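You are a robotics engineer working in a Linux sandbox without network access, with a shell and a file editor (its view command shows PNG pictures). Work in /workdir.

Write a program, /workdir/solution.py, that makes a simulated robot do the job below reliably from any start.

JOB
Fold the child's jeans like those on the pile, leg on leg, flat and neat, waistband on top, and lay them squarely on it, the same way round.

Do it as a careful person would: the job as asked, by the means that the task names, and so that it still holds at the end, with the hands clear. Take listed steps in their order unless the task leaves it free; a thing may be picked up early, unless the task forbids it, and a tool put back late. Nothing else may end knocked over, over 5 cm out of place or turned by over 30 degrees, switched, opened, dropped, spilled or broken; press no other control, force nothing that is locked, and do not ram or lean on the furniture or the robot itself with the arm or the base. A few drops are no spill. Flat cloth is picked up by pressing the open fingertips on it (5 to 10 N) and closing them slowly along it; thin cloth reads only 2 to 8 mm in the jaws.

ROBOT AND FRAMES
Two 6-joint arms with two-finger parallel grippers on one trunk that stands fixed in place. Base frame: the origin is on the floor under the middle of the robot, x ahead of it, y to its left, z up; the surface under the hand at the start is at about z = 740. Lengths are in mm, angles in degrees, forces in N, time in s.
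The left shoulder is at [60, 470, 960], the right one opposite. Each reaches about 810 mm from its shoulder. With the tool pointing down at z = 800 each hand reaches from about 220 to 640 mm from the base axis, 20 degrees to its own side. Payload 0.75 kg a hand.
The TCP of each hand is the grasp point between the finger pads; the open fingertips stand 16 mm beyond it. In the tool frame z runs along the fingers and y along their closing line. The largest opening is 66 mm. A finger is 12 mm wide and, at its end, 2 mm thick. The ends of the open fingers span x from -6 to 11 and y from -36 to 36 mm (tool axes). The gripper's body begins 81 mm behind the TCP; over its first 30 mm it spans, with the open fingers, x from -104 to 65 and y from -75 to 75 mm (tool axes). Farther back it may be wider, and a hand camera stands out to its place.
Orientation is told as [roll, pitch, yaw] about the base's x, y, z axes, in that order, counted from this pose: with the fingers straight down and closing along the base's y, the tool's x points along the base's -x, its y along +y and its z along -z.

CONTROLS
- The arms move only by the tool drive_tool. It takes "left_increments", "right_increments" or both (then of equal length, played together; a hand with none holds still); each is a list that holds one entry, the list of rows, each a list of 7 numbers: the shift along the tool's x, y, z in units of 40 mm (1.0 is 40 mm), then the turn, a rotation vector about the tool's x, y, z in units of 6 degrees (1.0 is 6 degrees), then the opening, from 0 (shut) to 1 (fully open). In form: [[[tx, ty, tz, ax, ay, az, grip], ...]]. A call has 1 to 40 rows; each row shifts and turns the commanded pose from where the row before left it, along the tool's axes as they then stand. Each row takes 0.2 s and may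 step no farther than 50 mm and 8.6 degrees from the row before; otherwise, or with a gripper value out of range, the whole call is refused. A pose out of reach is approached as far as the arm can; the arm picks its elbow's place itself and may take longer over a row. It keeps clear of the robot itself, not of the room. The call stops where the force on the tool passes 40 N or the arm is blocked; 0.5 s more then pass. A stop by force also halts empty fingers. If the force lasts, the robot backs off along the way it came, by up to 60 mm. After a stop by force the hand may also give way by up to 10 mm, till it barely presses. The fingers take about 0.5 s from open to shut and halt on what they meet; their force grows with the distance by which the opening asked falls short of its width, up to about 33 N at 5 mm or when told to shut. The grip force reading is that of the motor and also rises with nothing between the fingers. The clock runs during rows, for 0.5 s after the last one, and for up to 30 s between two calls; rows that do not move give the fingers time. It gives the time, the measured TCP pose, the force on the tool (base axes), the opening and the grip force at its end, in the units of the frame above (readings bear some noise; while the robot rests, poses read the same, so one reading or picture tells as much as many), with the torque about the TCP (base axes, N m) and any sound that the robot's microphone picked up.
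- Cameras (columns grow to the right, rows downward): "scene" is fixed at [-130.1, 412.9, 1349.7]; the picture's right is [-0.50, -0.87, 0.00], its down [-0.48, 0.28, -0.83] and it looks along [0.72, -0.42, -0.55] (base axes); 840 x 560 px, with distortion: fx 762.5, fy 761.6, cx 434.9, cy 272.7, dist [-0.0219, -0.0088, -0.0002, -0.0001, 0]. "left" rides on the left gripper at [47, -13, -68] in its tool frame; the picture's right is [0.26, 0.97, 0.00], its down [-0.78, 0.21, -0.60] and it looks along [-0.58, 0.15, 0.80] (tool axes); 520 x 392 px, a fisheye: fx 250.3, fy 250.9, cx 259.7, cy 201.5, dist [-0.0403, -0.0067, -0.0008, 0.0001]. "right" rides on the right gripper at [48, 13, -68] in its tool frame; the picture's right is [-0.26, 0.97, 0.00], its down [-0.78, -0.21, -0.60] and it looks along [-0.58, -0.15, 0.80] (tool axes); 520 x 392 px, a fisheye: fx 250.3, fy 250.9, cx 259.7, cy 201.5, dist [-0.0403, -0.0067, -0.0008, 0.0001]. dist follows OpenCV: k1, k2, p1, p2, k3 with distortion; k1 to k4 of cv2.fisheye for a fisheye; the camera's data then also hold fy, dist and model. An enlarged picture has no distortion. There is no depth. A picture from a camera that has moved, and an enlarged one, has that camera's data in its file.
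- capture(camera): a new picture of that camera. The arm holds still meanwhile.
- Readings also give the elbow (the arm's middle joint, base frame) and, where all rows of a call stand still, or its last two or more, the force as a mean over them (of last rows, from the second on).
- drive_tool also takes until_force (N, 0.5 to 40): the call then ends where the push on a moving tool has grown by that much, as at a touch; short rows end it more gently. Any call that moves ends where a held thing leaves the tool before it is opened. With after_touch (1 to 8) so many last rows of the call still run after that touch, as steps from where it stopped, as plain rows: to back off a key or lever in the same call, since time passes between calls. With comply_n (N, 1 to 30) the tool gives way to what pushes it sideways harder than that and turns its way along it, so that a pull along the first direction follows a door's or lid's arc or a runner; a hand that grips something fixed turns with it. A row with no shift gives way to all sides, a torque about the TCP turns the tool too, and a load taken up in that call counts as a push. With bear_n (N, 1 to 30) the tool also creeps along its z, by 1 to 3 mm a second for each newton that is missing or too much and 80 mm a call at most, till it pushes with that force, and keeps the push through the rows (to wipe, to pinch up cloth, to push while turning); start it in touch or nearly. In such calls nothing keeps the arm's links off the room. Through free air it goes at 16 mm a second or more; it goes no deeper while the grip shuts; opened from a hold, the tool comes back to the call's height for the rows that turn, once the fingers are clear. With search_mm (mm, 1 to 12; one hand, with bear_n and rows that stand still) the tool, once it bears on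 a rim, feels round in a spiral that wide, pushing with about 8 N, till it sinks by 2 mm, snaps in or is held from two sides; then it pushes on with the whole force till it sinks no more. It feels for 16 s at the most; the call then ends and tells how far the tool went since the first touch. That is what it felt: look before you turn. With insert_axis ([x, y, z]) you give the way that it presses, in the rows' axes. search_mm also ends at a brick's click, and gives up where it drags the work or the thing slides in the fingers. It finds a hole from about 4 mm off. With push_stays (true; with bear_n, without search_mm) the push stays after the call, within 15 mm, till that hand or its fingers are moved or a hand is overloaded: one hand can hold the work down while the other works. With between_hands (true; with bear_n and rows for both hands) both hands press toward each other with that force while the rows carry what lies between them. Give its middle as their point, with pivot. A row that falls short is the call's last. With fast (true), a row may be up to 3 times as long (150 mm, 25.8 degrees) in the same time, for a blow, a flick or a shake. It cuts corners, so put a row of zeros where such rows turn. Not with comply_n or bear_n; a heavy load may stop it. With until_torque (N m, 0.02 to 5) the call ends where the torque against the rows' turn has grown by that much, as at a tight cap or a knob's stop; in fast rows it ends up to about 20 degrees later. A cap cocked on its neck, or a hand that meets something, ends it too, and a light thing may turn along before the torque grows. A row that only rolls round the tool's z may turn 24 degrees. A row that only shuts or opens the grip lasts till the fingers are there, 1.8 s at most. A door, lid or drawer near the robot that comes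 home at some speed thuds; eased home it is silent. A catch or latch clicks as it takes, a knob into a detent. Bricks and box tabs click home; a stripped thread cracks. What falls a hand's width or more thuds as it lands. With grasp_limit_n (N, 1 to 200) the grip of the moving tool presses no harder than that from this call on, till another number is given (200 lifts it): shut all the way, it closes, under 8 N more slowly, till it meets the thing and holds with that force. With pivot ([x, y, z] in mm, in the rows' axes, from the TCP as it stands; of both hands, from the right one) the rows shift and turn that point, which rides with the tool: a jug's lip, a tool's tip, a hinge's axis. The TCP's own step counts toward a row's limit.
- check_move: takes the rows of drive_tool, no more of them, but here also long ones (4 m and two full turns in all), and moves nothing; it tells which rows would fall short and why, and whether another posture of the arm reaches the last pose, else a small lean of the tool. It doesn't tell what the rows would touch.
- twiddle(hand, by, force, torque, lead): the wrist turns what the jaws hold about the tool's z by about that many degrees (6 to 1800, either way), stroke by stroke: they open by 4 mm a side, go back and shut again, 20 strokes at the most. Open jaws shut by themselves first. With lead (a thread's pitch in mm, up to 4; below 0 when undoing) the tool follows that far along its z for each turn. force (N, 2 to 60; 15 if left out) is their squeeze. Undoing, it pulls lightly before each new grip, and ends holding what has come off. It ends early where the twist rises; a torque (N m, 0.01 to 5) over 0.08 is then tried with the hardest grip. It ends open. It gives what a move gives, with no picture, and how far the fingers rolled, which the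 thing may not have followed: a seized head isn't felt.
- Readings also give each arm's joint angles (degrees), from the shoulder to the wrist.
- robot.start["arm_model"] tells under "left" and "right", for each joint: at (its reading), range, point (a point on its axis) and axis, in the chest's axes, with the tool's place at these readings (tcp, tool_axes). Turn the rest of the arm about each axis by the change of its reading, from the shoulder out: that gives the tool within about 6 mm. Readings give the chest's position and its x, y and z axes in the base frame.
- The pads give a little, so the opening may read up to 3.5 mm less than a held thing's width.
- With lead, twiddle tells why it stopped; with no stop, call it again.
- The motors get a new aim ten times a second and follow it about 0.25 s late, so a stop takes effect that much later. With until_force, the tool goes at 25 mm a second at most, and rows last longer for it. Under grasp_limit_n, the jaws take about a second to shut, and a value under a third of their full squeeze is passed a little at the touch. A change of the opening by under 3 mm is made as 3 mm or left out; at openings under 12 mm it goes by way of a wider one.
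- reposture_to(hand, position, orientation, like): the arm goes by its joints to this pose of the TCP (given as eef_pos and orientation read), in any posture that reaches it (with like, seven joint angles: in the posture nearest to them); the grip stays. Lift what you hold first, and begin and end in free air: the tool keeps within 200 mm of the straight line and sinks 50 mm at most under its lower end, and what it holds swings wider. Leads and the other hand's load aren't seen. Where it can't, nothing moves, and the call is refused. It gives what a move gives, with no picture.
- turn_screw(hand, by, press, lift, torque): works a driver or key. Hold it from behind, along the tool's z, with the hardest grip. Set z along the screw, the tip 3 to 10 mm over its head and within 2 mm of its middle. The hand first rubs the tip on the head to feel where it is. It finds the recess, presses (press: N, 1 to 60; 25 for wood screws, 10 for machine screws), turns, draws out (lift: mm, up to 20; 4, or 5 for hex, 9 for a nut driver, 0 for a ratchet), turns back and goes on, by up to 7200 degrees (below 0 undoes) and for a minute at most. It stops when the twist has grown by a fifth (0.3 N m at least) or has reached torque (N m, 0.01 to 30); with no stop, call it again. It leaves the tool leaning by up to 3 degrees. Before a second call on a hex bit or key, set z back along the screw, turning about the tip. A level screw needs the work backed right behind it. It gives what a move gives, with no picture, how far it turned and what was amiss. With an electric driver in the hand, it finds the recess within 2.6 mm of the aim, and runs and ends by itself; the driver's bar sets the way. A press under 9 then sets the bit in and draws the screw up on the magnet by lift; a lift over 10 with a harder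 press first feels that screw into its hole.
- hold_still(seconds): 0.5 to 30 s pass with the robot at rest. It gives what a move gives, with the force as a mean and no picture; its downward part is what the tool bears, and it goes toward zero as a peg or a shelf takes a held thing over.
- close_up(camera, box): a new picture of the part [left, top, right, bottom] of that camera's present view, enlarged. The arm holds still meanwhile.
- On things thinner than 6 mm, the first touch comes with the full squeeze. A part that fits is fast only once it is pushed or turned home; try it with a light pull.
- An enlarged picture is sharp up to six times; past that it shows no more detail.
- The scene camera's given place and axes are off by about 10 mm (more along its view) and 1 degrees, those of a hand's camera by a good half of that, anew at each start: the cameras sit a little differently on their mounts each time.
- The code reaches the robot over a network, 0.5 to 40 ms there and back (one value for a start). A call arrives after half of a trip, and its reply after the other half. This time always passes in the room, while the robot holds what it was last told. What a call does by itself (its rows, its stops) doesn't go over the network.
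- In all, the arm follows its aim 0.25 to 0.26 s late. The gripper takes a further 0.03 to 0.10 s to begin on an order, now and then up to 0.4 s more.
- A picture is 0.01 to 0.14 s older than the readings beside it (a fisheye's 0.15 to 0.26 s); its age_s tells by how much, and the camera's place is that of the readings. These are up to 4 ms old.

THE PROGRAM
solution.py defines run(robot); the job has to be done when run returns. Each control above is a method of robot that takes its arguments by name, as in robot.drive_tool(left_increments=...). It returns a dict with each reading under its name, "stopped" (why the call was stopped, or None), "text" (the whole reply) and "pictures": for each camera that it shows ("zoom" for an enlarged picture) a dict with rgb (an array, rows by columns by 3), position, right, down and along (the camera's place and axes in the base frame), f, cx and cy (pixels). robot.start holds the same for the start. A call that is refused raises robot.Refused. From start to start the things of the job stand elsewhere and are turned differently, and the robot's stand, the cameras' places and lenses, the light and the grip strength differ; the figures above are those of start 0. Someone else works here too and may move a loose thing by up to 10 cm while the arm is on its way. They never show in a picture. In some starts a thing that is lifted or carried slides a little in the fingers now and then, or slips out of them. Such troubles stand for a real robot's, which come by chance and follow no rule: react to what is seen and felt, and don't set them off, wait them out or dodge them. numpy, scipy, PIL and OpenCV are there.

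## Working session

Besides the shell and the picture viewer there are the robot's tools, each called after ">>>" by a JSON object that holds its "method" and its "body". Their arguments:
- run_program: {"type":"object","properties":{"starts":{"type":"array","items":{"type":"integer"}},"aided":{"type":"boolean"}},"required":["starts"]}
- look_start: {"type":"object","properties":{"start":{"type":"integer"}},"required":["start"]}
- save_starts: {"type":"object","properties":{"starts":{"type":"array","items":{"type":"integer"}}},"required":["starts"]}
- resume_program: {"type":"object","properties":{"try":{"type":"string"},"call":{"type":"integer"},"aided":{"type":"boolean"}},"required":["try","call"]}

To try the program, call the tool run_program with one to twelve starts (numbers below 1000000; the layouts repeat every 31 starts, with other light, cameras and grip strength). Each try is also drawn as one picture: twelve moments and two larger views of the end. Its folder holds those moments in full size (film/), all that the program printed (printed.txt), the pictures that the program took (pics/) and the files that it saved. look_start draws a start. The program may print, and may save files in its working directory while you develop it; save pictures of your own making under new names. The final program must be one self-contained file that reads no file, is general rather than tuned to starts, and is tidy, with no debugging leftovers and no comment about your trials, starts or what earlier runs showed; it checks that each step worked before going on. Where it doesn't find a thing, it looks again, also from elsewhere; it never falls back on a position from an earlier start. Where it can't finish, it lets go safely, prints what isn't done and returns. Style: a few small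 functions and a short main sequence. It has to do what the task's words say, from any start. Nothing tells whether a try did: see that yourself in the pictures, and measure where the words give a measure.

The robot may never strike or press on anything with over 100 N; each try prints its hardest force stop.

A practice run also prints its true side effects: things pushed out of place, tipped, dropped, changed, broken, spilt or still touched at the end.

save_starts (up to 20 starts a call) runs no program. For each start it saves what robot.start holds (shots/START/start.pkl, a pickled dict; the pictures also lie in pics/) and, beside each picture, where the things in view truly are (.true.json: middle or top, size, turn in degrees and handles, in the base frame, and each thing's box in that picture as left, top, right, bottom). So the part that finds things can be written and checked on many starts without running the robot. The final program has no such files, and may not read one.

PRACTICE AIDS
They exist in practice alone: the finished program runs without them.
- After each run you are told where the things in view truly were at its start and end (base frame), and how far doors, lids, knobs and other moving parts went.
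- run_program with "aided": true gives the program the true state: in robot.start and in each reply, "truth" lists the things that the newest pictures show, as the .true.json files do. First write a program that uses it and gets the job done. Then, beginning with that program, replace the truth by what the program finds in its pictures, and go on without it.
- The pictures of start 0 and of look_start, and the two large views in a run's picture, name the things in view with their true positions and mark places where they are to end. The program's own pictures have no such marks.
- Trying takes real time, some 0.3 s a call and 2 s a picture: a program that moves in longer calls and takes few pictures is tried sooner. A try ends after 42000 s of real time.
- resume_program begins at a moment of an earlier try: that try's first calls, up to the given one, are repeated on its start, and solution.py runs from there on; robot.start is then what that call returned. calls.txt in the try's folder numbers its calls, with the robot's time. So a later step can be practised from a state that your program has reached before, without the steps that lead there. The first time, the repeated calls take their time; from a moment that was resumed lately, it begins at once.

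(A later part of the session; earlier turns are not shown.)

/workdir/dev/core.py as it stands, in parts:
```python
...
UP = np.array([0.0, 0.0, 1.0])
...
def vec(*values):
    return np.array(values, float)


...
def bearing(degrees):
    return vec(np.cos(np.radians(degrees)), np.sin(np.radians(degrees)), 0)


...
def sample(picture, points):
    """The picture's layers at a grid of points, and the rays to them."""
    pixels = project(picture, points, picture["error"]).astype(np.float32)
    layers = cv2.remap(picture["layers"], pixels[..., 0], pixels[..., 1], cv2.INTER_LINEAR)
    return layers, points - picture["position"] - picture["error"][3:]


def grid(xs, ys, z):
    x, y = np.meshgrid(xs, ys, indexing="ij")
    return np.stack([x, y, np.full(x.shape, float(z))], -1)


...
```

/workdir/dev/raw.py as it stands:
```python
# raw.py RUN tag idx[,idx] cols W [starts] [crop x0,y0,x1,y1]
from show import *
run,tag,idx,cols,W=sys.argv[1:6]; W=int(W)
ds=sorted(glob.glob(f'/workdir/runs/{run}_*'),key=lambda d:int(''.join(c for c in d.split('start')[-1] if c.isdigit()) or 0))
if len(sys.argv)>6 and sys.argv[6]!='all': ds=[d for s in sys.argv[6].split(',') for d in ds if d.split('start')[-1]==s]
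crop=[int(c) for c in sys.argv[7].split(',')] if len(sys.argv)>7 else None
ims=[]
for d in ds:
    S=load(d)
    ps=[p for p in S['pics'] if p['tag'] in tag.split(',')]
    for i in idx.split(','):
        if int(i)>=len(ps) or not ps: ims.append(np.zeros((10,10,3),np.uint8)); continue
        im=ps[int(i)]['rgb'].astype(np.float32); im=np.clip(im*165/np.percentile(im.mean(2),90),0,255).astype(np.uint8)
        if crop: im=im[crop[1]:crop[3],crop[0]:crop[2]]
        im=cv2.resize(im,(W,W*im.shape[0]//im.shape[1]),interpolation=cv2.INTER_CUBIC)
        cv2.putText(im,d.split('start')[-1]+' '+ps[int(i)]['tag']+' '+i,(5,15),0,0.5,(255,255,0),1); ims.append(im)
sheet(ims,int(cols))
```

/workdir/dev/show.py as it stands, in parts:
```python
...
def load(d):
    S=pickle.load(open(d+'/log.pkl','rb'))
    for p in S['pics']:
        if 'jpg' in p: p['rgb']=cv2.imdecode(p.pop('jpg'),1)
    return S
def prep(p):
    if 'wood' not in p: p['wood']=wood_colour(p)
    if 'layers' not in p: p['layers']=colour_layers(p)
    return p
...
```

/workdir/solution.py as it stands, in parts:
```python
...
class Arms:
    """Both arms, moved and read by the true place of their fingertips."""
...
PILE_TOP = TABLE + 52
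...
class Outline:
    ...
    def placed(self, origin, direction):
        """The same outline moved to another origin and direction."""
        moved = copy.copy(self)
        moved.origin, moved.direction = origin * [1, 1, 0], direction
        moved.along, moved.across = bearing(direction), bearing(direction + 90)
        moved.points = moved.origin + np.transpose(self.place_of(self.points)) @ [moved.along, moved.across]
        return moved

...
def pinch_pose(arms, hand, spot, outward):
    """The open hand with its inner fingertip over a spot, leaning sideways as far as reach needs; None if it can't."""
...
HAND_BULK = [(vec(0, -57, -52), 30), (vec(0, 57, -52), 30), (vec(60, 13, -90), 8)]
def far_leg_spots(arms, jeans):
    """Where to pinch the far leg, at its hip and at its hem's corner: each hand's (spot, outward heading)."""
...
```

```bash
cd /workdir; ls runs | tail -30; for s in 20 2 24; do echo == $s; cat runs/025_start$s/log.txt | cut -c1-200 | grep -E "^  >|!!"; done
```

```text
023_start2
023_start22
023_start23
023_start24
023_start25
023_start28
023_start29
023_start30
024_start1000
024_start1001
024_start1002
024_start1003
024_start1004
024_start1005
024_start1006
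024_start1007
024_start1008
024_start1009
024_start1010
024_start1011
025_start10
025_start1002
025_start1007
025_start15
025_start16
025_start2
025_start20
025_start24
025_start5
025_start6
== 20
  > misfit [ 4  8  5 11  5  6  6  9  9  8  8  7  6  6] {'left': array([-0.2,  0.5, -0.9, -0.4,  2.2,  0.4]), 'right': array([-0.7, -0.3,  0. ,  2.9,  0.1,  0.7])}
  > SEEN pile origin [ 343.7 -373.1] dir 12.6 L 227.4 W 172.5
  > SEEN jeans origin [455.6 473.8] dir -84.4 L 643.8 W 366.8
  > wall 700.0
  > bulk gap 174.8
  > bulk gap 150.0
  > bulk gap 82.5
  > edge miss -0.5 bare% 0.9
  > edge miss 0.5 bare% 0.9
   !! right hand out of reach, approached as far as the arm can: row 1 (row 1: joint 2 at its end (1 is at the shoulder); short by 4.0 mm and 0.0 degrees)
  > left held 85.5 130.0 slant 18.0 lean 0.0
  > right held 622.4 173.5 slant -55.0 lean 43.4
  > SEEN jeans origin [375.2 470.6] dir -88.2 L 650.7 W 168.9
  > edge miss -3.5 bare% 1.6
  > left scooped 41.7 26.1 swerve 0.0 w 4.2
  > TROUBLE the fingers didn't get round all the layers
  > SEEN pile origin [ 344.1 -373.7] dir 12.8 L 227.1 W 172.1
  > SEEN jeans origin [373.5 470. ] dir -87.9 L 650.2 W 170.9
  > wall 702.0
  > SEEN jeans origin [373.5 469.9] dir -87.9 L 650.0 W 170.0
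  > edge miss -5.5 bare% 1.4
  > left scooped 42.7 28.7 swerve 0.0 w 5.3
  > room 78.7
  > SEEN end of strip origin [379.4 525.3] dir -87.5 L 623.7 W 174.8
  > moved by 4.5 -8.2 turn 0.5
  > edge miss -0.5 bare% 3.2
  > right scooped 607.2 -30.3 swerve 0.0 w 3.2
  > SEEN end of strip origin [397.2 445.2] dir -89.5 L 467.4 W 179.7
  > moved by 12.1 -12.8 turn 0.5
  > SEEN pile origin [ 343.9 -373. ] dir 12.6 L 226.8 W 173.2
  > SEEN jeans origin [387.3 216.5] dir -87.8 L 242.6 W 162.0
  > edge miss -11.5 bare% 0.8
  > right scooped 182.8 2.0 swerve 0.0 w 12.9
  > pile from left [0.2 1.9] turn 0.3 gap 3.0 abs [-2.6 18.1]
  > release lean 30.1
  > SEEN end origin [ 319.1 -382.4] dir 14.5 L 238.6 W 159.4
  > over 22.7 -17.2 -9.2
== 2
  > misfit [ 6  7  6 12  5  7  5  9  7 12 10 11  4 10] {'left': array([-0.6,  0.3, -0.4,  0.4,  0.3,  2.9]), 'right': array([ 0.8,  0.3, -0.3, -1. , -2.4, -1.6])}
  > SEEN pile origin [ 394.7 -296.8] dir 9.6 L 231.2 W 203.0
  > SEEN jeans origin [422.7 463.1] dir -90.4 L 641.4 W 363.3
  > wall 702.0
  > bulk gap 19.6
  > edge miss 0.5 bare% 0.6
  > left scooped 42.4 10.1 swerve 0.0 w 1.9
  > SEEN pile origin [ 395.8 -293. ] dir 6.5 L 230.2 W 193.1
  > SEEN jeans origin [414.7 488.2] dir -89.4 L 642.2 W 350.3
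  > edge miss 2.5 bare% 0.8
  > edge miss 0.5 bare% 1.3
  > left held 84.1 127.2 slant 18.0 lean 0.0
  > right held 615.7 160.4 slant -45.0 lean 13.0
  > SEEN jeans origin [330.1 490. ] dir -90.0 L 645.1 W 169.8
  > edge miss -0.5 bare% 0.5
  > left scooped 42.4 29.7 swerve -0.0 w 4.4
  > room 59.9
  > SEEN end of strip origin [347.9 597.5] dir -90.1 L 652.6 W 174.3
  > moved by 5.2 -1.4 turn -0.1
  > edge miss 2.5 bare% 0.7
  > right scooped 604.3 -29.0 swerve 0.0 w 3.3
  > SEEN end of strip origin [374.8 445. ] dir -89.9 L 471.0 W 180.3
  > moved by 9.5 -5.7 turn 0.1
  > SEEN pile origin [ 395.1 -301.7] dir 4.0 L 226.5 W 170.4
  > SEEN jeans origin [362.9 216.1] dir -88.0 L 243.3 W 175.1
  > edge miss -1.5 bare% 0.0
  > right scooped 184.8 5.3 swerve 0.0 w 12.6
  > pile from left [-1.1 10.1] turn 0.7 gap 11.2 abs [-4.1 14.7]
  > release lean 14.7
  > SEEN end origin [ 397.4 -302.1] dir 5.2 L 228.7 W 164.7
  > over -4.7 2.0 -5.0
== 24
  > misfit [ 5  7  5 11  5  5  7  9  7 11  8  8  5  5] {'left': array([ 0.8, -0.1,  0.2, -1.4, -1. ,  1.1]), 'right': array([ 0. , -0.3,  0.4,  0.7, -0.3,  0.9])}
  > SEEN pile origin [ 393.6 -349.4] dir 1.9 L 227.5 W 171.5
  > SEEN jeans origin [494.8 453.6] dir -98.1 L 644.8 W 367.3
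  > wall 646.0
  > bulk gap 12.8
  > edge miss -5.5 bare% 0.3
  > left scooped 42.7 -0.1 swerve -18.0 w 1.9
  > SEEN pile origin [ 396.1 -349.1] dir 2.0 L 225.7 W 171.2
  > SEEN jeans origin [486.  472.1] dir -97.1 L 642.6 W 355.3
  > edge miss 5.5 bare% 0.1
  > edge miss -2.5 bare% 0.6
  > TROUBLE the cloth isn't in the fingers
  > misfit [ 4  6  4  9  5  6  7  7  8 10  7  7  4  5] {'left': array([ 0.7, -0.2,  0.2, -1.4, -0.8,  1. ]), 'right': array([-0.4, -0.4,  0.5,  0.8, -0.5,  0.3])}
  > SEEN pile origin [ 396.  -351.8] dir 2.2 L 225.8 W 171.1
  > SEEN jeans origin [487.2 474.9] dir -96.9 L 644.4 W 357.5
  > wall 648.0
  > bulk gap 34.8
  > bulk gap 127.0
  > bulk gap 63.4
  > edge miss 3.5 bare% 0.1
  > edge miss -6.5 bare% 3.8
  > left held 83.4 125.5 slant 18.0 lean 0.0
  > right held 608.3 137.0 slant -45.0 lean 4.0
  > SEEN jeans origin [409.7 484.5] dir -98.9 L 646.5 W 176.6
  > edge miss -3.5 bare% 0.9
  > left scooped 37.5 25.4 swerve -32.0 w 5.7
  > room inf
  > SEEN end of strip origin [409.7 482.6] dir -98.9 L 644.6 W 177.0
  > moved by 5.2 -0.9 turn -0.0
  > edge miss 3.5 bare% 1.8
  > right scooped 602.1 -29.4 swerve 0.0 w 3.4
  > SEEN end of strip origin [386.8 464.9] dir -91.4 L 489.9 W 184.1
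  > moved by 17.4 4.4 turn -1.4
  > SEEN pile origin [ 396.2 -352. ] dir 2.3 L 227.1 W 170.8
  > SEEN jeans origin [378.3 213.6] dir -89.3 L 241.4 W 191.1
  > edge miss -3.5 bare% 0.0
  > right scooped 180.6 1.2 swerve 0.0 w 11.8
  > pile from left [0.8 0.8] turn -0.1 gap 0.2 abs [-7.3 16.8]
  > release lean 17.8
  > SEEN end origin [ 383.4 -360.8] dir 4.6 L 234.0 W 187.2
  > over 10.7 -11.0 5.2
```

```bash
cd /workdir/dev; python3 raw.py 025 lay 0,1 4 420 20,5,10,15,2,1002; cat show.py
```

```text
import sys; sys.path.insert(0,'/workdir/dev')
from core import *
import pickle,glob,os
np.set_printoptions(suppress=True,linewidth=200,precision=1)
def load(d):
    S=pickle.load(open(d+'/log.pkl','rb'))
    for p in S['pics']:
        if 'jpg' in p: p['rgb']=cv2.imdecode(p.pop('jpg'),1)
    return S
def prep(p):
    if 'wood' not in p: p['wood']=wood_colour(p)
    if 'layers' not in p: p['layers']=colour_layers(p)
    return p
def rgbview(pics,z,B,res,marks=(),label=''):
    P=grid(np.arange(B[1],B[0],-res),np.arange(B[3],B[2],-res),z); tot=0;cov=1e-9
    for p in pics:
        prep(p)
        px=project(p,P,p['error']).astype(np.float32); l,rays=sample(p,P)
        im=cv2.remap(p['rgb'],px[...,0],px[...,1],cv2.INTER_CUBIC).astype(np.float32); im*=140/np.percentile(p['rgb'].mean(2),80)
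        w=((l[...,2]>0.99)+1e-3)*(rays[...,2]/np.linalg.norm(rays,axis=-1))**16/np.linalg.norm(rays,axis=-1)**2*1e5
        tot=tot+im*w[...,None]; cov=cov+w[...,None]
    im=np.clip(tot/cov*1.15,0,255).astype(np.uint8)
    for x in range(int(np.ceil(B[0]/50))*50,int(B[1]),50):
        r=int((B[1]-x)/res); cv2.putText(im,str(x),(2,r+4),0,0.35,(255,255,0),1)
        for y in range(int(np.ceil(B[2]/50))*50,int(B[3]),50): cv2.circle(im,(int((B[3]-y)/res),r),1,(255,0,0),-1)
    for y in range(int(np.ceil(B[2]/100))*100,int(B[3]),100): cv2.putText(im,str(y),(int((B[3]-y)/res)-12,10),0,0.35,(255,255,0),1)
    for q in marks: cv2.circle(im,(int((B[3]-q[1])/res),int((B[1]-q[0])/res)),2,(255,0,255),-1)
    cv2.putText(im,label,(30,28),0,0.5,(0,0,0),2)
    return im
def sheet(ims,cols,name='a.png'):
    H=max(i.shape[0] for i in ims);W=max(i.shape[1] for i in ims); ims=[np.pad(i,((0,H-i.shape[0]),(0,W-i.shape[1]),(0,0))) for i in ims]
    while len(ims)%cols: ims.append(ims[0]*0)
    cv2.imwrite('/workdir/view/'+name,np.vstack([np.hstack(ims[r:r+cols]) for r in range(0,len(ims),cols)])[...,::-1])
```

View /workdir/view/a.png

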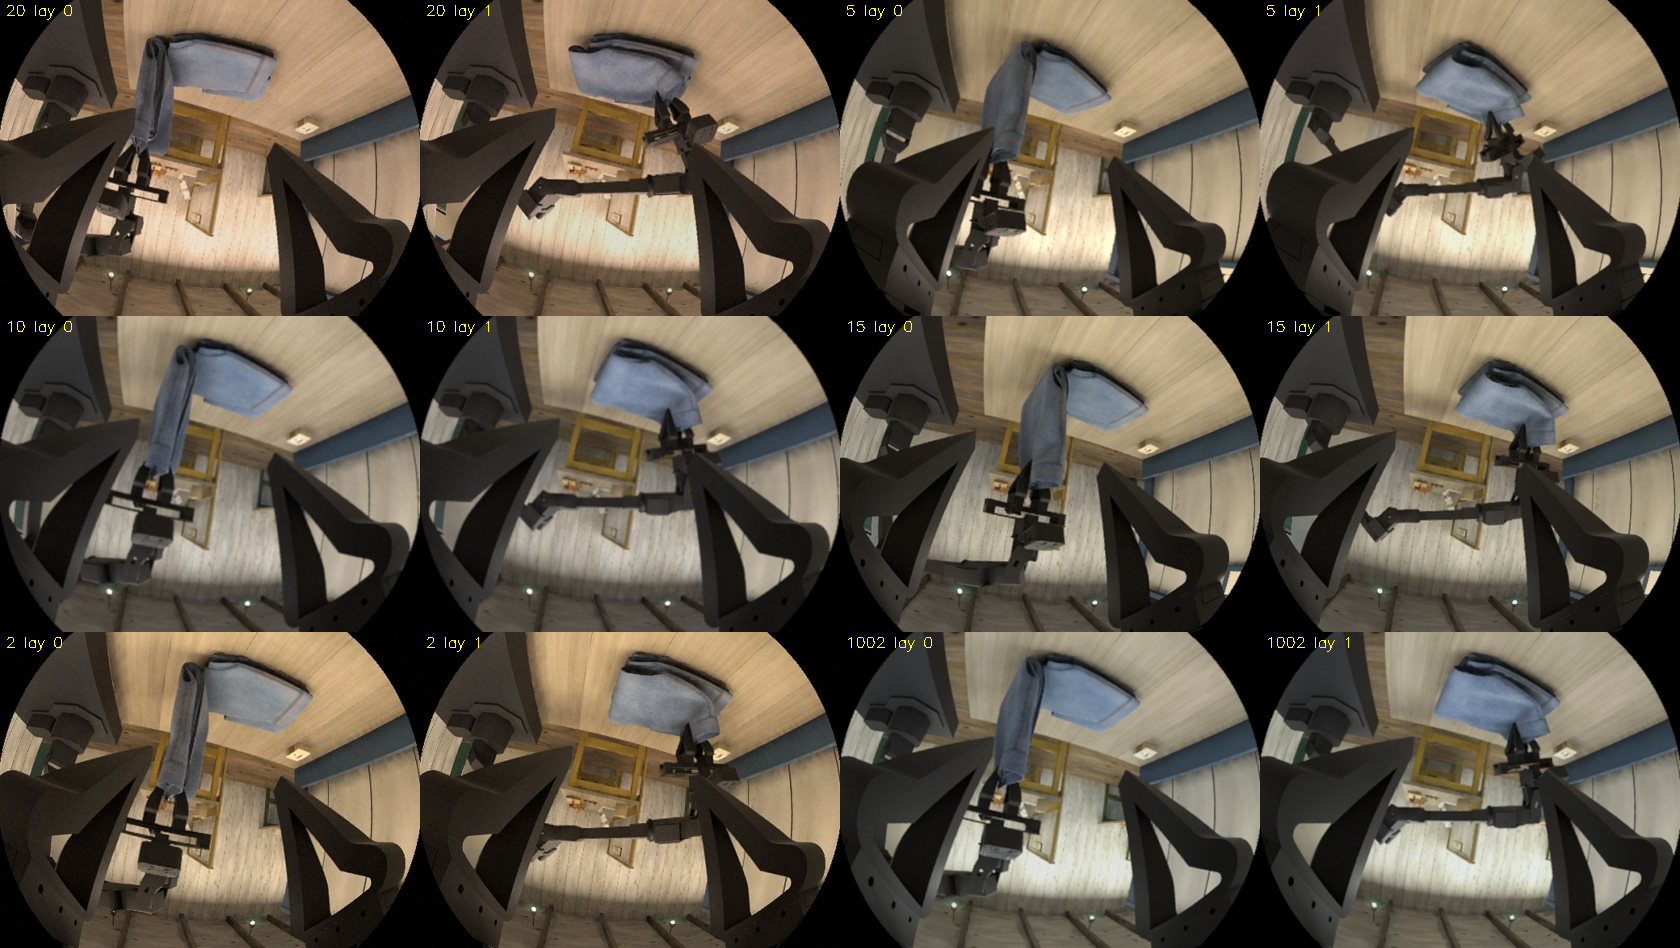

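```bash
cd /workdir/dev; cat > push.py <<'P'
from show import *
import re
for run in sys.argv[1].split(','):
  for d in sorted(glob.glob(f'/workdir/runs/{run}_*'),key=lambda d:int(d.split('start')[-1])):
    S=pickle.load(open(d+'/log.pkl','rb'))
    ps=[p for p in S['pics'] if p['tag']=='scoop']
    if len(ps)<2: continue
    seen={n:o for n,t,o in S['seen']}; j=[o for n,t,o in S['seen'] if n=='jeans'][-1]
    a,c=j['along'],j['across']
    def ext(p):
        J=p['truth']['small jeans']; B=np.array(J['corners'])*[1,1,0]-j['origin']; 
        u=np.sort(B@a); v=np.sort(B@c); m=np.array(J['centre'])*[1,1,0]-j['origin']
        return np.array([u[:2].mean(),u[2:].mean(),m@a,m@c])
    e0,e1=ext(ps[-2]),ext(ps[-1]); tip=ps[-1]['tip'][0]-j['origin']
    txt=open(d+'/log.txt').read(); sc=re.findall(r'edge miss (\S+).*\n(?:.*\n)*?  > right scooped (\S+) (\S+) .* w (\S+)',txt[txt.rfind('== scoop'):])[0]
    T=S['pics'][-1]['truth']; P=T['folded jeans']; dd=P['yaw']+90
    B=np.array(T['small jeans']['corners'])*[1,1,0]-vec(*P['centre'][:2],0); u,v=np.sort(B@bearing(dd)),np.sort(B@bearing(dd+90))
    print(d[-13:].ljust(14),'L %.0f'%j['length'],'true ends',e0[:2].round(),'push',(e1-e0).round(),'tip u %.0f v %.0f'%(tip@a,tip@c),'miss,u,v,w',sc,'true held %.0f'%(tip@a-e1[0]),'err %.0f'%(tip@a-e1[0]-float(sc[1])),'final u %.0f %.0f v %.0f %.0f'%(u[:2].mean(),u[2:].mean(),v[:2].mean(),v[2:].mean()))
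P
python3 push.py 022,023,025; python3 raw.py 025 scoop -2,-1 4 420 20,5,10,15,2,1002
```

```text
ns/022_start1  L 245 true ends [  3. 242.] push [ -5. -11.  -9.   0.] tip u 177 v 5 miss,u,v,w ('-6.5', '183.9', '5.0', '13.3') true held 180 err -4 final u -95 139 v -88 70
ns/022_start2  L 241 true ends [  2. 240.] push [-6. -9. -9. -1.] tip u 182 v 3 miss,u,v,w ('0.5', '181.3', '2.6', '12.9') true held 187 err 5 final u -119 121 v -67 82
ns/022_start3  L 242 true ends [  2. 242.] push [-12. -15. -15.   0.] tip u 172 v 6 miss,u,v,w ('-8.5', '181.0', '6.0', '12.6') true held 183 err 2 final u -125 113 v -75 80
ns/022_start4  L 237 true ends [-10. 225.] push [ -3.  -9. -10.  -1.] tip u 166 v 3 miss,u,v,w ('-10.5', '176.8', '3.2', '12.7') true held 179 err 2 final u -111 119 v -82 84
ns/022_start5  L 238 true ends [  5. 241.] push [-2. -4. -6.  2.] tip u 184 v 1 miss,u,v,w ('6.5', '177.7', '0.8', '19.8') true held 181 err 4 final u -144 86 v -59 106
ns/022_start6  L 240 true ends [  8. 241.] push [-3. -6. -5.  0.] tip u 182 v 5 miss,u,v,w ('2.5', '179.4', '5.1', '13.4') true held 177 err -2 final u -116 117 v -86 73
ns/022_start7  L 241 true ends [  2. 240.] push [-4. -8. -7.  0.] tip u 182 v 3 miss,u,v,w ('0.5', '181.8', '2.9', '13.7') true held 184 err 2 final u -109 122 v -81 82
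ns/022_start9  L 246 true ends [ -2. 242.] push [ -4. -10.  -8.   0.] tip u 183 v 3 miss,u,v,w ('-1.5', '184.4', '3.4', '12.9') true held 189 err 5 final u -119 122 v -77 82
s/022_start10  L 238 true ends [ -5. 231.] push [ -8. -13. -11.   0.] tip u 170 v 7 miss,u,v,w ('-7.5', '177.5', '7.2', '12.4') true held 182 err 5 final u -121 113 v -93 63
s/022_start13  L 247 true ends [  3. 244.] push [-5. -9. -9.  1.] tip u 173 v 1 miss,u,v,w ('-11.5', '184.9', '1.0', '12.6') true held 176 err -9 final u -114 120 v -75 90
s/022_start16  L 242 true ends [  7. 245.] push [ -7. -11. -11.   0.] tip u 179 v 2 miss,u,v,w ('-2.5', '181.7', '1.7', '13.0') true held 179 err -3 final u -122 112 v -77 78
s/022_start26  L 245 true ends [  7. 244.] push [-3. -8. -6.  0.] tip u 177 v 1 miss,u,v,w ('-6.5', '183.7', '1.5', '11.9') true held 173 err -11 final u -106 127 v -81 84
ns/023_start2  L 241 true ends [  2. 240.] push [-6. -8. -8.  0.] tip u 181 v 2 miss,u,v,w ('-1.5', '182.1', '2.2', '12.9') true held 184 err 2 final u -118 117 v -77 85
s/023_start15  L 245 true ends [  7. 247.] push [-4. -7. -8. -1.] tip u 172 v 4 miss,u,v,w ('-13.5', '185.2', '4.1', '12.8') true held 169 err -16 final u -117 121 v -72 96
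s/023_start17  L 242 true ends [  4. 240.] push [ -6. -10.  -9.  -1.] tip u 174 v 3 miss,u,v,w ('-8.5', '182.4', '3.2', '13.2') true held 176 err -6 final u -116 118 v -76 83
s/023_start18  L 242 true ends [  2. 237.] push [-3. -5. -7. -1.] tip u 177 v 4 miss,u,v,w ('-7.5', '184.4', '4.2', '12.2') true held 178 err -6 final u -110 122 v -77 84
s/023_start19  L 239 true ends [ -3. 238.] push [-2. -9. -7.  0.] tip u 177 v 3 miss,u,v,w ('-1.5', '178.5', '3.1', '13.3') true held 182 err 4 final u -115 123 v -72 86
s/023_start22  L 241 true ends [  3. 237.] push [-4. -7. -7.  0.] tip u 175 v 1 miss,u,v,w ('-6.5', '181.0', '0.7', '13.0') true held 176 err -5 final u -109 120 v -80 84
s/023_start23  L 240 true ends [  4. 242.] push [ -8. -12. -12.  -0.] tip u 174 v 1 miss,u,v,w ('-4.5', '178.8', '1.3', '14.0') true held 178 err -1 final u -118 116 v -72 86
s/023_start24  L 245 true ends [  4. 238.] push [ -6. -11. -11.   1.] tip u 173 v 0 miss,u,v,w ('-10.5', '183.8', '0.1', '12.2') true held 176 err -8 final u -116 118 v -81 91
s/023_start25  L 245 true ends [ -1. 236.] push [-3. -8. -8.  0.] tip u 178 v 6 miss,u,v,w ('-5.5', '183.5', '5.6', '13.0') true held 182 err -1 final u -113 121 v -74 81
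s/023_start28  L 243 true ends [  1. 239.] push [-4. -8. -8.  0.] tip u 183 v 4 miss,u,v,w ('-0.5', '183.2', '4.0', '12.4') true held 186 err 3 final u -117 118 v -74 88
s/023_start29  L 237 true ends [  6. 239.] push [ -6. -12.  -9.   2.] tip u 171 v 3 miss,u,v,w ('-4.5', '175.5', '3.3', '12.4') true held 170 err -5 final u -114 112 v -72 88
s/023_start30  L 239 true ends [ -0. 237.] push [-5. -9. -9.  0.] tip u 179 v 2 miss,u,v,w ('0.5', '178.0', '1.7', '12.5') true held 184 err 6 final u -115 120 v -75 86
ns/025_start2  L 243 true ends [  2. 242.] push [-2. -7. -6.  1.] tip u 183 v 5 miss,u,v,w ('-1.5', '184.8', '5.3', '12.6') true held 184 err -1 final u -119 120 v -76 82
ns/025_start5  L 243 true ends [ -0. 237.] push [ -6. -10.  -8.  -1.] tip u 187 v 7 miss,u,v,w ('1.5', '185.3', '6.9', '15.1') true held 193 err 8 final u -128 109 v -80 79
ns/025_start6  L 240 true ends [  2. 238.] push [-4. -7. -7.  0.] tip u 179 v 7 miss,u,v,w ('-3.5', '182.0', '7.3', '13.8') true held 180 err -2 final u -123 111 v -83 76
s/025_start10  L 241 true ends [ -7. 230.] push [-5. -7. -9. -2.] tip u 170 v 3 miss,u,v,w ('-10.5', '180.4', '2.6', '12.7') true held 182 err 1 final u -118 118 v -78 83
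s/025_start15  L 242 true ends [  5. 246.] push [-2. -6. -7.  1.] tip u 171 v 4 miss,u,v,w ('-10.5', '181.5', '4.4', '12.2') true held 168 err -13 final u -122 116 v -75 84
s/025_start16  L 239 true ends [  8. 244.] push [ -7. -12. -10.  -1.] tip u 176 v 3 miss,u,v,w ('-4.5', '180.1', '3.3', '13.4') true held 175 err -5 final u -126 109 v -85 74
s/025_start20  L 243 true ends [  3. 243.] push [-29. -33. -32.   1.] tip u 171 v 2 miss,u,v,w ('-11.5', '182.8', '2.0', '12.9') true held 198 err 15 final u -154 86 v -79 76
s/025_start24  L 241 true ends [  4. 236.] push [-7. -9. -9.  0.] tip u 177 v 1 miss,u,v,w ('-3.5', '180.6', '1.2', '11.8') true held 180 err -1 final u -131 103 v -95 81
025_start1002  L 242 true ends [ -5. 233.] push [-13. -16. -16.  -0.] tip u 166 v 3 miss,u,v,w ('-15.5', '181.3', '3.3', '12.2') true held 184 err 2 final u -126 110 v -81 80
025_start1007  L 242 true ends [ 10. 247.] push [-5. -8. -8.  0.] tip u 179 v 5 miss,u,v,w ('-4.5', '183.1', '4.6', '12.2') true held 174 err -9 final u -123 111 v -78 88
```

View /workdir/view/a.png

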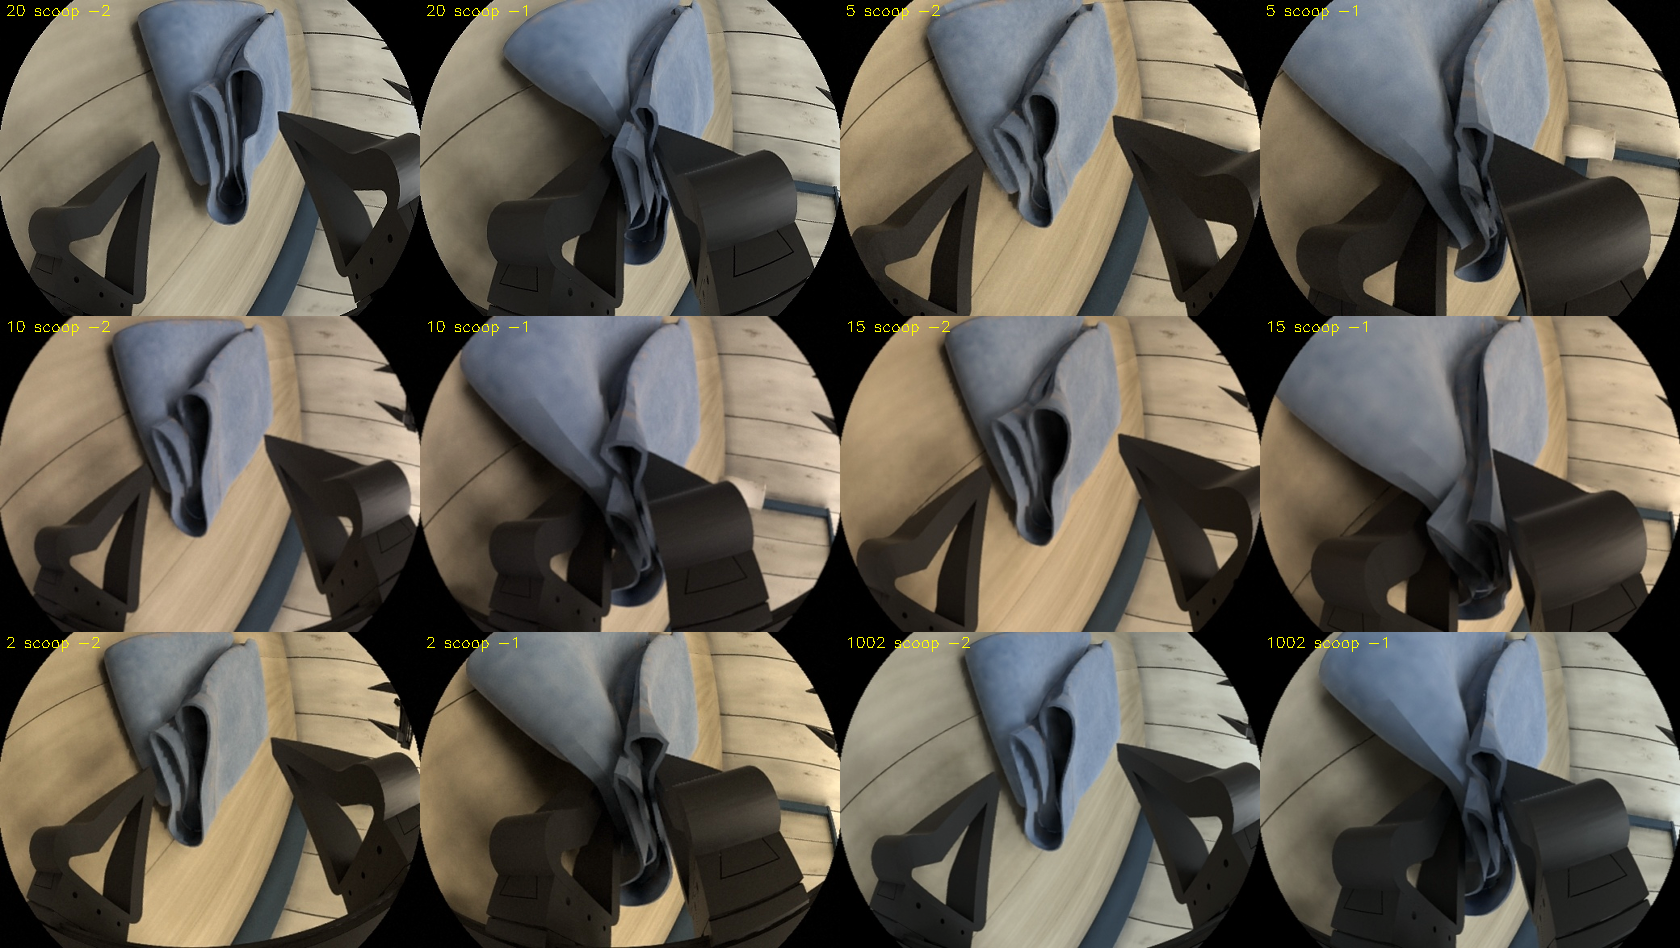

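```bash
cd /workdir/dev; cat > optc.py <<'P'
from show import *
import re
def reach(p,edge,outward,half=30,n=50):
    out,side,_=np.moveaxis(grid(np.arange(-n,n+1),np.arange(-half,half+1,3),0),-1,0)
    pts=edge+out[...,None]*bearing(outward)+side[...,None]*bearing(outward+90)
    d,l,_=sample(prep(p),pts)[0].mean(axis=1).T
    return np.sum((d>0.5)|(l<np.log(0.22*p['wood'][0])))-n-0.5
R=[]
for run in sys.argv[1].split(','):
  for d in sorted(glob.glob(f'/workdir/runs/{run}_*'),key=lambda d:int(d.split('start')[-1])):
    S=load(d)
    ps=[p for p in S['pics'] if p['tag']=='lay']
    if len(ps)<2: continue
    pile=[o for n,t,o in S['seen'] if n=='pile'][-1]
    w=[p for p in S['pics'] if p['hand']=='left' and p['tag'] in('pile',)]
    p=ps[-1]; T=p['truth']; P=T['folded jeans']; dd=P['yaw']+90
    B=np.array(T['small jeans']['corners'])*[1,1,0]-vec(*P['centre'][:2],0); u=np.sort(B@bearing(dd))
    T2=S['pics'][-1]['truth']; B2=np.array(T2['small jeans']['corners'])*[1,1,0]-vec(*P['centre'][:2],0); u2=np.sort(B2@bearing(dd))
    e=pile['origin']+pile['across']*20
    m=reach(p,e+(792+15)*UP,pile['direction']+180)
    m0=reach(w[-1],e+(792-10)*UP,pile['direction']+180) if w else np.nan
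    true=-120.5-u[:2].mean()
    R.append([true,m,m-m0,pile['direction'],pile['origin'][0]])
    print(d[-13:].ljust(14),'true over %.0f  after release %.0f'%(true,-120.5-u2[:2].mean()),'seen',m,'pile',m0,'diff',m-m0,'dir %.0f x %.0f'%(pile['direction'],pile['origin'][0]))
R=np.array(R); print('abs err',np.nanmean(R[:,1]-R[:,0]),np.nanstd(R[:,1]-R[:,0]),'diff err',np.nanmean(R[:,2]-R[:,0]),np.nanstd(R[:,2]-R[:,0]))
P
python3 optc.py 022,023,025; cat clear2.py
```

```text
ns/022_start1  true over -20  after release -25 seen 45.5 pile nan diff nan dir -25 x 504
ns/022_start2  true over 5  after release -2 seen 11.5 pile nan diff nan dir 10 x 395
ns/022_start3  true over 5  after release 4 seen 9.5 pile nan diff nan dir 4 x 280
ns/022_start4  true over -8  after release -9 seen 2.5 pile nan diff nan dir 27 x 323
ns/022_start5  true over 22  after release 24 seen 38.5 pile 50.5 diff -12.0 dir -22 x 363
ns/022_start6  true over -4  after release -4 seen -11.5 pile nan diff nan dir 11 x 295
ns/022_start7  true over -10  after release -12 seen 10.5 pile nan diff nan dir 28 x 298
ns/022_start9  true over -1  after release -1 seen 14.5 pile nan diff nan dir -20 x 295
s/022_start10  true over 2  after release 0 seen 14.5 pile nan diff nan dir -7 x 377
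s/022_start13  true over -5  after release -7 seen 4.5 pile nan diff nan dir 7 x 454
s/022_start16  true over 4  after release 2 seen 13.5 pile nan diff nan dir 0 x 367
s/022_start26  true over -14  after release -15 seen 0.5 pile nan diff nan dir 17 x 270
ns/023_start2  true over -0  after release -3 seen 7.5 pile 6.5 diff 1.0 dir 1 x 399
s/023_start15  true over -2  after release -4 seen 21.5 pile 11.5 diff 10.0 dir -9 x 442
s/023_start17  true over -4  after release -5 seen 29.5 pile 18.5 diff 11.0 dir -14 x 421
s/023_start18  true over -11  after release -11 seen -5.5 pile 0.5 diff -6.0 dir 29 x 399
s/023_start19  true over -4  after release -5 seen -3.5 pile -2.5 diff -1.0 dir 7 x 322
s/023_start22  true over -10  after release -11 seen 28.5 pile 20.5 diff 8.0 dir -16 x 398
s/023_start23  true over -2  after release -2 seen 11.5 pile 3.5 diff 8.0 dir 11 x 233
s/023_start24  true over -5  after release -5 seen 8.5 pile 7.5 diff 1.0 dir 1 x 397
s/023_start25  true over -7  after release -8 seen 10.5 pile 9.5 diff 1.0 dir -5 x 356
s/023_start28  true over -3  after release -3 seen 6.5 pile 7.5 diff -1.0 dir 8 x 325
s/023_start29  true over -6  after release -6 seen 10.5 pile 8.5 diff 2.0 dir -1 x 268
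s/023_start30  true over -5  after release -6 seen 7.5 pile 7.5 diff 0.0 dir 29 x 360
ns/025_start2  true over 0  after release -2 seen 7.5 pile 4.5 diff 3.0 dir 4 x 395
ns/025_start5  true over 9  after release 7 seen 31.5 pile 21.5 diff 10.0 dir -23 x 360
ns/025_start6  true over 4  after release 2 seen 10.5 pile 0.5 diff 10.0 dir 11 x 289
s/025_start10  true over -0  after release -3 seen 14.5 pile 10.5 diff 4.0 dir -6 x 377
s/025_start15  true over 5  after release 2 seen 22.5 pile 13.5 diff 9.0 dir -9 x 443
s/025_start16  true over 6  after release 5 seen 14.5 pile 9.5 diff 5.0 dir 0 x 367
s/025_start20  true over 33  after release 34 seen 29.5 pile 1.5 diff 28.0 dir 13 x 344
s/025_start24  true over 10  after release 11 seen 17.5 pile 8.5 diff 9.0 dir 2 x 396
025_start1002  true over 10  after release 6 seen 15.5 pile 10.5 diff 5.0 dir -6 x 378
025_start1007  true over 6  after release 2 seen 22.5 pile 12.5 diff 10.0 dir -9 x 442
abs err 13.95603505342335 12.519541230247476 diff err 3.0471721518021284 9.522806943973661
import sys; sys.path.insert(0,'/workdir')
from solution import *
import pickle,glob,copy
class R: pass
BULK=np.array([[0,-57,-52],[0,57,-52],[60,13,-90]])
for d in sorted(glob.glob('/workdir/runs/02[0123]_*'),key=lambda d:int(d.split('start')[-1])):
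    s=int(d.split('start')[-1]); S=pickle.load(open(d+'/log.pkl','rb')); r=R(); r.start=pickle.load(open(f'/workdir/shots/{s}/start.pkl','rb')); a=Arms(r)
    def mk(n):
        o=object.__new__(Outline); o.__dict__.update([x for m,t,x in S['seen'] if m==n][0]); return o
    try: jeans,pile=mk('jeans'),mk('pile')
    except IndexError: continue
    out=[]
    for dist in (0,20,40,60):
        J=jeans.placed(jeans.origin-dist*jeans.along,jeans.direction); across=J.direction+90
        spot=far_corner(J)-29*bearing(across-45)+TABLE*UP
        sl=next((x for x in range(-45,-75,-5) if pinch_pose(a,'right',spot+32*UP,across+x)),None)
        if sl is None: out.append(None); continue
        tip,axes=pinch_pose(a,'right',spot+32*UP,across+sl); P=tip-32*UP+BULK@axes.T
        g=[round(np.hypot(np.linalg.norm(pile.points[:,:2]-p[:2],axis=1).min(),max(p[2]-PILE_TOP,0))) for p in P]
        out.append((sl,round(np.degrees(np.arccos(-axes[2,2]))),min(g[:2]),g[2]))
    print(d[-11:],out)
```

```bash
cd /workdir/dev; cat > clear3.py <<'P'
import sys; sys.path.insert(0,'/workdir')
from solution import *
import pickle,glob,copy
class R: pass
done=set()
for d in sorted(glob.glob('/workdir/runs/02[01235]_*'),key=lambda d:int(d.split('start')[-1])):
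    s=int(d.split('start')[-1])
    if s>31 or s in done: continue
    S=pickle.load(open(d+'/log.pkl','rb')); r=R(); r.start=pickle.load(open(f'/workdir/shots/{s}/start.pkl','rb')); a=Arms(r)
    def mk(n):
        o=object.__new__(Outline); o.__dict__.update([x for m,t,x in S['seen'] if m==n][0]); return o
    try: jeans,pile=mk('jeans'),mk('pile')
    except IndexError: continue
    done.add(s); out=[]
    for dist in (0,20,40,60):
        J=jeans.placed(jeans.origin-dist*jeans.along,jeans.direction)
        try: sp=far_leg_spots(a,J)['right']
        except Trouble: out.append(None); continue
        tip,axes=pinch_pose(a,'right',*sp); P=tip-32*UP+np.array([p for p,m in HAND_BULK])@axes.T
        g=[round(np.hypot(np.linalg.norm(pile.points[:,:2]-p[:2],axis=1).min(),max(p[2]-PILE_TOP,0))) for p in P]
        out.append((round(sp[1]-J.direction-90),round(np.degrees(np.arccos(-axes[2,2]))),min(g[:2]),g[2]))
    print(str(s).rjust(3),'wall',S.get('wall'),'waist',jeans.origin[:2].round(),'dir %.0f'%jeans.direction,out)
P
python3 clear3.py; grep -n -A32 "== room" ../runs/025_start2/log.txt | cut -c1-220
```

```text
  0 wall 652.0 waist [440. 435.] dir -88 [(-45, 21, 142, 70), (-45, 23, 158, 81), (-45, 26, 170, 93), (-45, 28, 179, 108)]
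  1 wall 652.0 waist [486. 435.] dir -92 [(-45, 20, 44, 13), (-45, 23, 60, 23), (-45, 25, 76, 39), (-45, 28, 92, 56)]
  2 wall 702.0 waist [423. 463.] dir -90 [(-45, 14, 20, 21), (-45, 17, 27, 17), (-45, 20, 40, 12), (-45, 23, 55, 22)]
  3 wall 698.0 waist [386. 470.] dir -81 [(-45, 42, 164, 120), (-50, 41, 178, 118), (-55, 40, 194, 122), (-60, 41, 204, 131)]
  4 wall 690.0 waist [480. 482.] dir -96 [(-45, 11, 100, 48), (-45, 14, 113, 52), (-45, 17, 126, 59), (-45, 21, 140, 65)]
  5 wall 646.0 waist [420. 443.] dir -92 [(-45, 5, 101, 76), (-45, 7, 118, 90), (-45, 10, 134, 102), (-45, 13, 150, 115)]
  6 wall 656.0 waist [364. 433.] dir -88 [(-45, 0, 93, 53), (-45, 2, 108, 56), (-45, 5, 124, 61), (-45, 8, 136, 70)]
  7 wall 646.0 waist [354. 415.] dir -80 [(-45, 24, 169, 119), (-45, 26, 177, 127), (-45, 27, 187, 134), (-45, 29, 198, 139)]
  8 wall 688.0 waist [369. 491.] dir -84 [(-45, 25, 178, 135), (-45, 27, 187, 137), (-45, 30, 197, 140), (-45, 32, 208, 146)]
  9 wall 648.0 waist [411. 398.] dir -88 [(-45, 10, 120, 57), (-45, 12, 136, 66), (-45, 14, 149, 78), (-45, 16, 157, 92)]
 10 wall 692.0 waist [434. 449.] dir -85 [(-45, 32, 97, 13), (-45, 34, 105, 32), (-45, 36, 112, 51), (-45, 39, 121, 68)]
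 11 wall 648.0 waist [531. 400.] dir -94 [(-45, 22, 105, 39), (-45, 25, 120, 45), (-45, 27, 137, 57), (-45, 30, 147, 71)]
 12 wall 644.0 waist [449. 455.] dir -98 [(-45, 0, 56, 70), (-45, 0, 72, 87), (-45, 1, 88, 102), (-45, 4, 103, 116)]
 13 wall 650.0 waist [486. 446.] dir -88 [(-45, 37, 62, 27), (-45, 39, 72, 46), (-45, 42, 83, 65), (-50, 42, 93, 92)]
 14 wall 648.0 waist [475. 454.] dir -85 [(-60, 41, 163, 133), (-65, 41, 173, 152), None, None]
 15 wall 658.0 waist [590. 427.] dir -96 [(-45, 37, 54, 0), (-45, 39, 58, 18), (-45, 42, 66, 36), (-55, 41, 66, 69)]
 16 wall 654.0 waist [347. 424.] dir -79 [(-45, 29, 85, 11), (-45, 30, 103, 21), (-45, 32, 115, 38), (-45, 33, 122, 57)]
 17 wall 650.0 waist [446. 438.] dir -90 [(-45, 16, 85, 63), (-45, 18, 103, 79), (-45, 21, 120, 95), (-45, 23, 138, 111)]
 18 wall 646.0 waist [457. 422.] dir -97 [(-45, 0, 32, 46), (-45, 0, 44, 57), (-45, 0, 57, 70), (-45, 0, 71, 84)]
 19 wall 644.0 waist [450. 406.] dir -92 [(-45, 6, 92, 44), (-45, 8, 108, 47), (-45, 11, 124, 54), (-45, 13, 133, 66)]
 20 wall 700.0 waist [456. 474.] dir -84 [(-55, 42, 150, 83), (-60, 42, 167, 89), (-70, 42, 158, 106), None]
 21 wall 694.0 waist [397. 502.] dir -89 [(-45, 16, 181, 112), (-45, 19, 195, 121), (-45, 22, 208, 133), (-45, 25, 216, 146)]
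 22 wall 648.0 waist [394. 428.] dir -85 [(-45, 18, 93, 59), (-45, 20, 109, 75), (-45, 22, 125, 90), (-45, 24, 142, 107)]
 23 wall 650.0 waist [354. 441.] dir -87 [(-45, 2, 175, 122), (-45, 5, 188, 128), (-45, 7, 203, 138), (-45, 10, 217, 147)]
 24 wall 650.0 waist [497. 454.] dir -98 [(-45, 4, 14, 38), (-45, 7, 24, 46), (-45, 10, 38, 58), (-45, 13, 55, 73)]
 25 wall 646.0 waist [350. 398.] dir -86 [(-45, 0, 62, 52), (-45, 1, 75, 66), (-45, 3, 89, 80), (-45, 5, 105, 94)]
 26 wall 650.0 waist [368. 393.] dir -89 [(-45, 0, 58, 50), (-45, 0, 72, 44), (-45, 0, 88, 46), (-45, 0, 104, 55)]
 27 wall 646.0 waist [431. 466.] dir -96 [(-45, 0, 148, 95), (-45, 1, 158, 110), (-45, 4, 167, 123), (-45, 7, 178, 137)]
 28 wall 646.0 waist [368. 418.] dir -89 [(-45, 0, 57, 38), (-45, 0, 76, 40), (-45, 2, 83, 41), (-45, 4, 90, 48)]
 29 wall 654.0 waist [427. 429.] dir -85 [(-45, 31, 198, 137), (-45, 33, 211, 145), (-45, 35, 224, 154), (-45, 37, 238, 166)]
 30 wall 648.0 waist [430. 406.] dir -92 [(-45, 1, 56, 40), (-45, 3, 72, 40), (-45, 6, 88, 35), (-45, 8, 106, 40)]
25:== room
26-#25 t=28.6 l goal=[429, 460, 790] off=[-2, -5, 3] ang=1 F=[-4, -1, 4] w=65.9
27-  > edge miss 0.5 bare% 0.6
28-#27 t=29.4 l goal=[431, 459, 782] off=[-2, -4, 3] ang=1 F=[-4, -2, 3] w=65.9
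29-#28 t=30.1 l goal=[430, 458, 771] off=[-1, -3, 3] ang=0 F=[-4, -2, 3] w=65.9
30-#29 t=30.8 l goal=[430, 458, 768] off=[-1, -3, 3] ang=1 F=[-4, -2, 3] w=65.9
31-#30 t=31.6 l goal=[430, 458, 765] off=[-1, -3, 5] ang=1 F=[-7, 0, 8] w=65.5
32-      truth own [[223, -179, 749], [599, -186, 749], [546, 458, 744], [303, 462, 749]] box [[599, -186], [546, 458], [303, 462], [223, -179]] top 759.0 neck [424.0, 441.0, 742.0]
33-#31 t=33.3 l goal=[430, 423, 769] off=[5, 5, 1] ang=1 F=[4, 7, 4] w=65.9
34-      truth own [[223, -179, 749], [599, -186, 749], [540, 457, 752], [308, 461, 750]] box [[599, -186], [540, 457], [308, 461], [223, -179]] top 776.0 neck [422.0, 419.0, 767.0]
35-#32 t=34.4 l goal=[430, 423, 769] off=[2, -2, 0] ang=0 F=[2, 2, 0] w=1.9
36-  > left scooped 42.4 10.1 swerve 0.0 w 1.9
37-      truth own [[236, -158, 749], [590, -160, 749], [539, 484, 753], [296, 485, 752]] box [[590, -160], [539, 484], [296, 485], [236, -158]] top 778.0 neck [417.0, 480.0, 747.0]
38-#34 t=37.1 l goal=[434, 463, 772] off=[-7, -4, -9] ang=2 F=[-2, -1, -3] w=1.9
39-      truth own [[236, -158, 749], [590, -160, 749], [541, 485, 747], [295, 486, 751]] box [[590, -160], [541, 485], [295, 486], [236, -158]] top 760.0 neck [417.0, 481.0, 746.0]
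40-#35 t=38.3 l goal=[434, 463, 772] off=[-6, -2, -8] ang=2 F=[0, 0, -2] w=65.5
41-#36 t=39.6 l goal=[434, 463, 862] off=[-5, -2, -11] ang=2 F=[0, -1, -4] w=65.5
42-== pile
43-#37 t=41.5 r goal=[465, -280, 1010] off=[1, -3, -3] ang=1 F=[-1, -1, 0] w=65.9
44-#39 t=43.5 r goal=[477, -307, 1010] off=[1, 2, -1] ang=1 F=[3, 2, 2] w=65.9
45-  > SEEN pile origin [ 395.8 -293. ] dir 6.5 L 230.2 W 193.1
46-#41 t=45.8 l goal=[433, 370, 1010] off=[0, 0, 0] ang=0 F=[-8, 3, -3] w=65.5
47-#41 t=45.8 r goal=[341, -61, 1010] off=[0, 0, 5] ang=0 F=[-5, -6, -3] w=65.9
48-#44 t=47.8 l goal=[434, 376, 1010] off=[1, -1, -2] ang=1 F=[5, -2, 2] w=65.5
49-#44 t=47.8 r goal=[393, -101, 1010] off=[0, 2, -3] ang=0 F=[5, 5, 2] w=65.9
50-  > SEEN jeans origin [414.7 488.2] dir -89.4 L 642.2 W 350.3
51-== pinch1
52-#47 t=51.6 l goal=[571, 415, 772] off=[4, -3, 5] ang=0 F=[1, -1, 3] w=65.5
53-#47 t=51.6 r goal=[600, -155, 772] off=[0, 4, 7] ang=1 F=[1, 0, 1] w=65.9
54-  > edge miss 2.5 bare% 0.8
55-  > edge miss 0.5 bare% 1.3
56-#50 t=52.6 l goal=[570, 419, 751] off=[3, -4, 7] ang=0 F=[1, -1, 2] w=65.5
57-#50 t=52.6 r goal=[600, -159, 749] off=[0, 8, 13] ang=1 F=[2, 2, 4] w=65.9
```

```bash
cd /workdir/dev; grep -n -A22 "== pinch1" ../runs/025_start2/log.txt | cut -c1-220; python3 raw.py 025 pinch1 0,2,1,3 4 420 2,24,15
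```

```text
51:== pinch1
52-#47 t=51.6 l goal=[571, 415, 772] off=[4, -3, 5] ang=0 F=[1, -1, 3] w=65.5
53-#47 t=51.6 r goal=[600, -155, 772] off=[0, 4, 7] ang=1 F=[1, 0, 1] w=65.9
54-  > edge miss 2.5 bare% 0.8
55-  > edge miss 0.5 bare% 1.3
56-#50 t=52.6 l goal=[570, 419, 751] off=[3, -4, 7] ang=0 F=[1, -1, 2] w=65.5
57-#50 t=52.6 r goal=[600, -159, 749] off=[0, 8, 13] ang=1 F=[2, 2, 4] w=65.9
58-      truth pile [510.0, -291.0, 777.0] -89.0
59-#51 t=53.6 l goal=[570, 420, 739] off=[3, -4, 5] ang=0 F=[2, 0, 2] w=65.5
60-#51 t=53.6 r goal=[600, -163, 733] off=[3, 13, 22] ang=2 F=[3, 5, 7] w=65.9
61-#52 t=54.3 l goal=[570, 420, 734] off=[3, -4, 8] ang=1 F=[2, 0, 6] w=65.9
62-#52 t=54.3 r goal=[600, -163, 723] off=[5, 14, 26] ang=3 F=[-2, 1, 12] w=65.9
63-      truth pile [510.0, -291.0, 774.0] -89.0
64-#53 t=55.0 l goal=[570, 420, 732] off=[4, -4, 10] ang=1 F=[0, 0, 9] w=65.9
65-      truth own [[236, -158, 749], [567, -142, 750], [544, 479, 747], [296, 486, 751]] box [[558, -156], [544, 479], [296, 486], [236, -158]] top 759.0 neck [417.0, 481.0, 746.0]
66-      truth pile [504.0, -296.0, 779.0] -87.0
67-#54 t=57.8 l goal=[528, 405, 732] off=[11, 0, 9] ang=1 F=[10, 0, 11] w=2.2
68-#54 t=57.8 r goal=[568, -132, 723] off=[14, 1, 19] ang=3 F=[10, 2, 12] w=2.6
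69-== fold1
70-  > left held 84.1 127.2 slant 18.0 lean 0.0
71-  > right held 615.7 160.4 slant -45.0 lean 13.0
72-      truth own [[235, -158, 748], [258, -136, 764], [306, 478, 773], [295, 486, 749]] box [[416, 482], [295, 486], [235, -158], [343, -157]] top 789.0 neck [415.0, 482.0, 748.0]
73-#57 t=63.4 l goal=[304, 407, 765] off=[4, -2, 4] ang=1 F=[0, -2, 2] w=2.2
```

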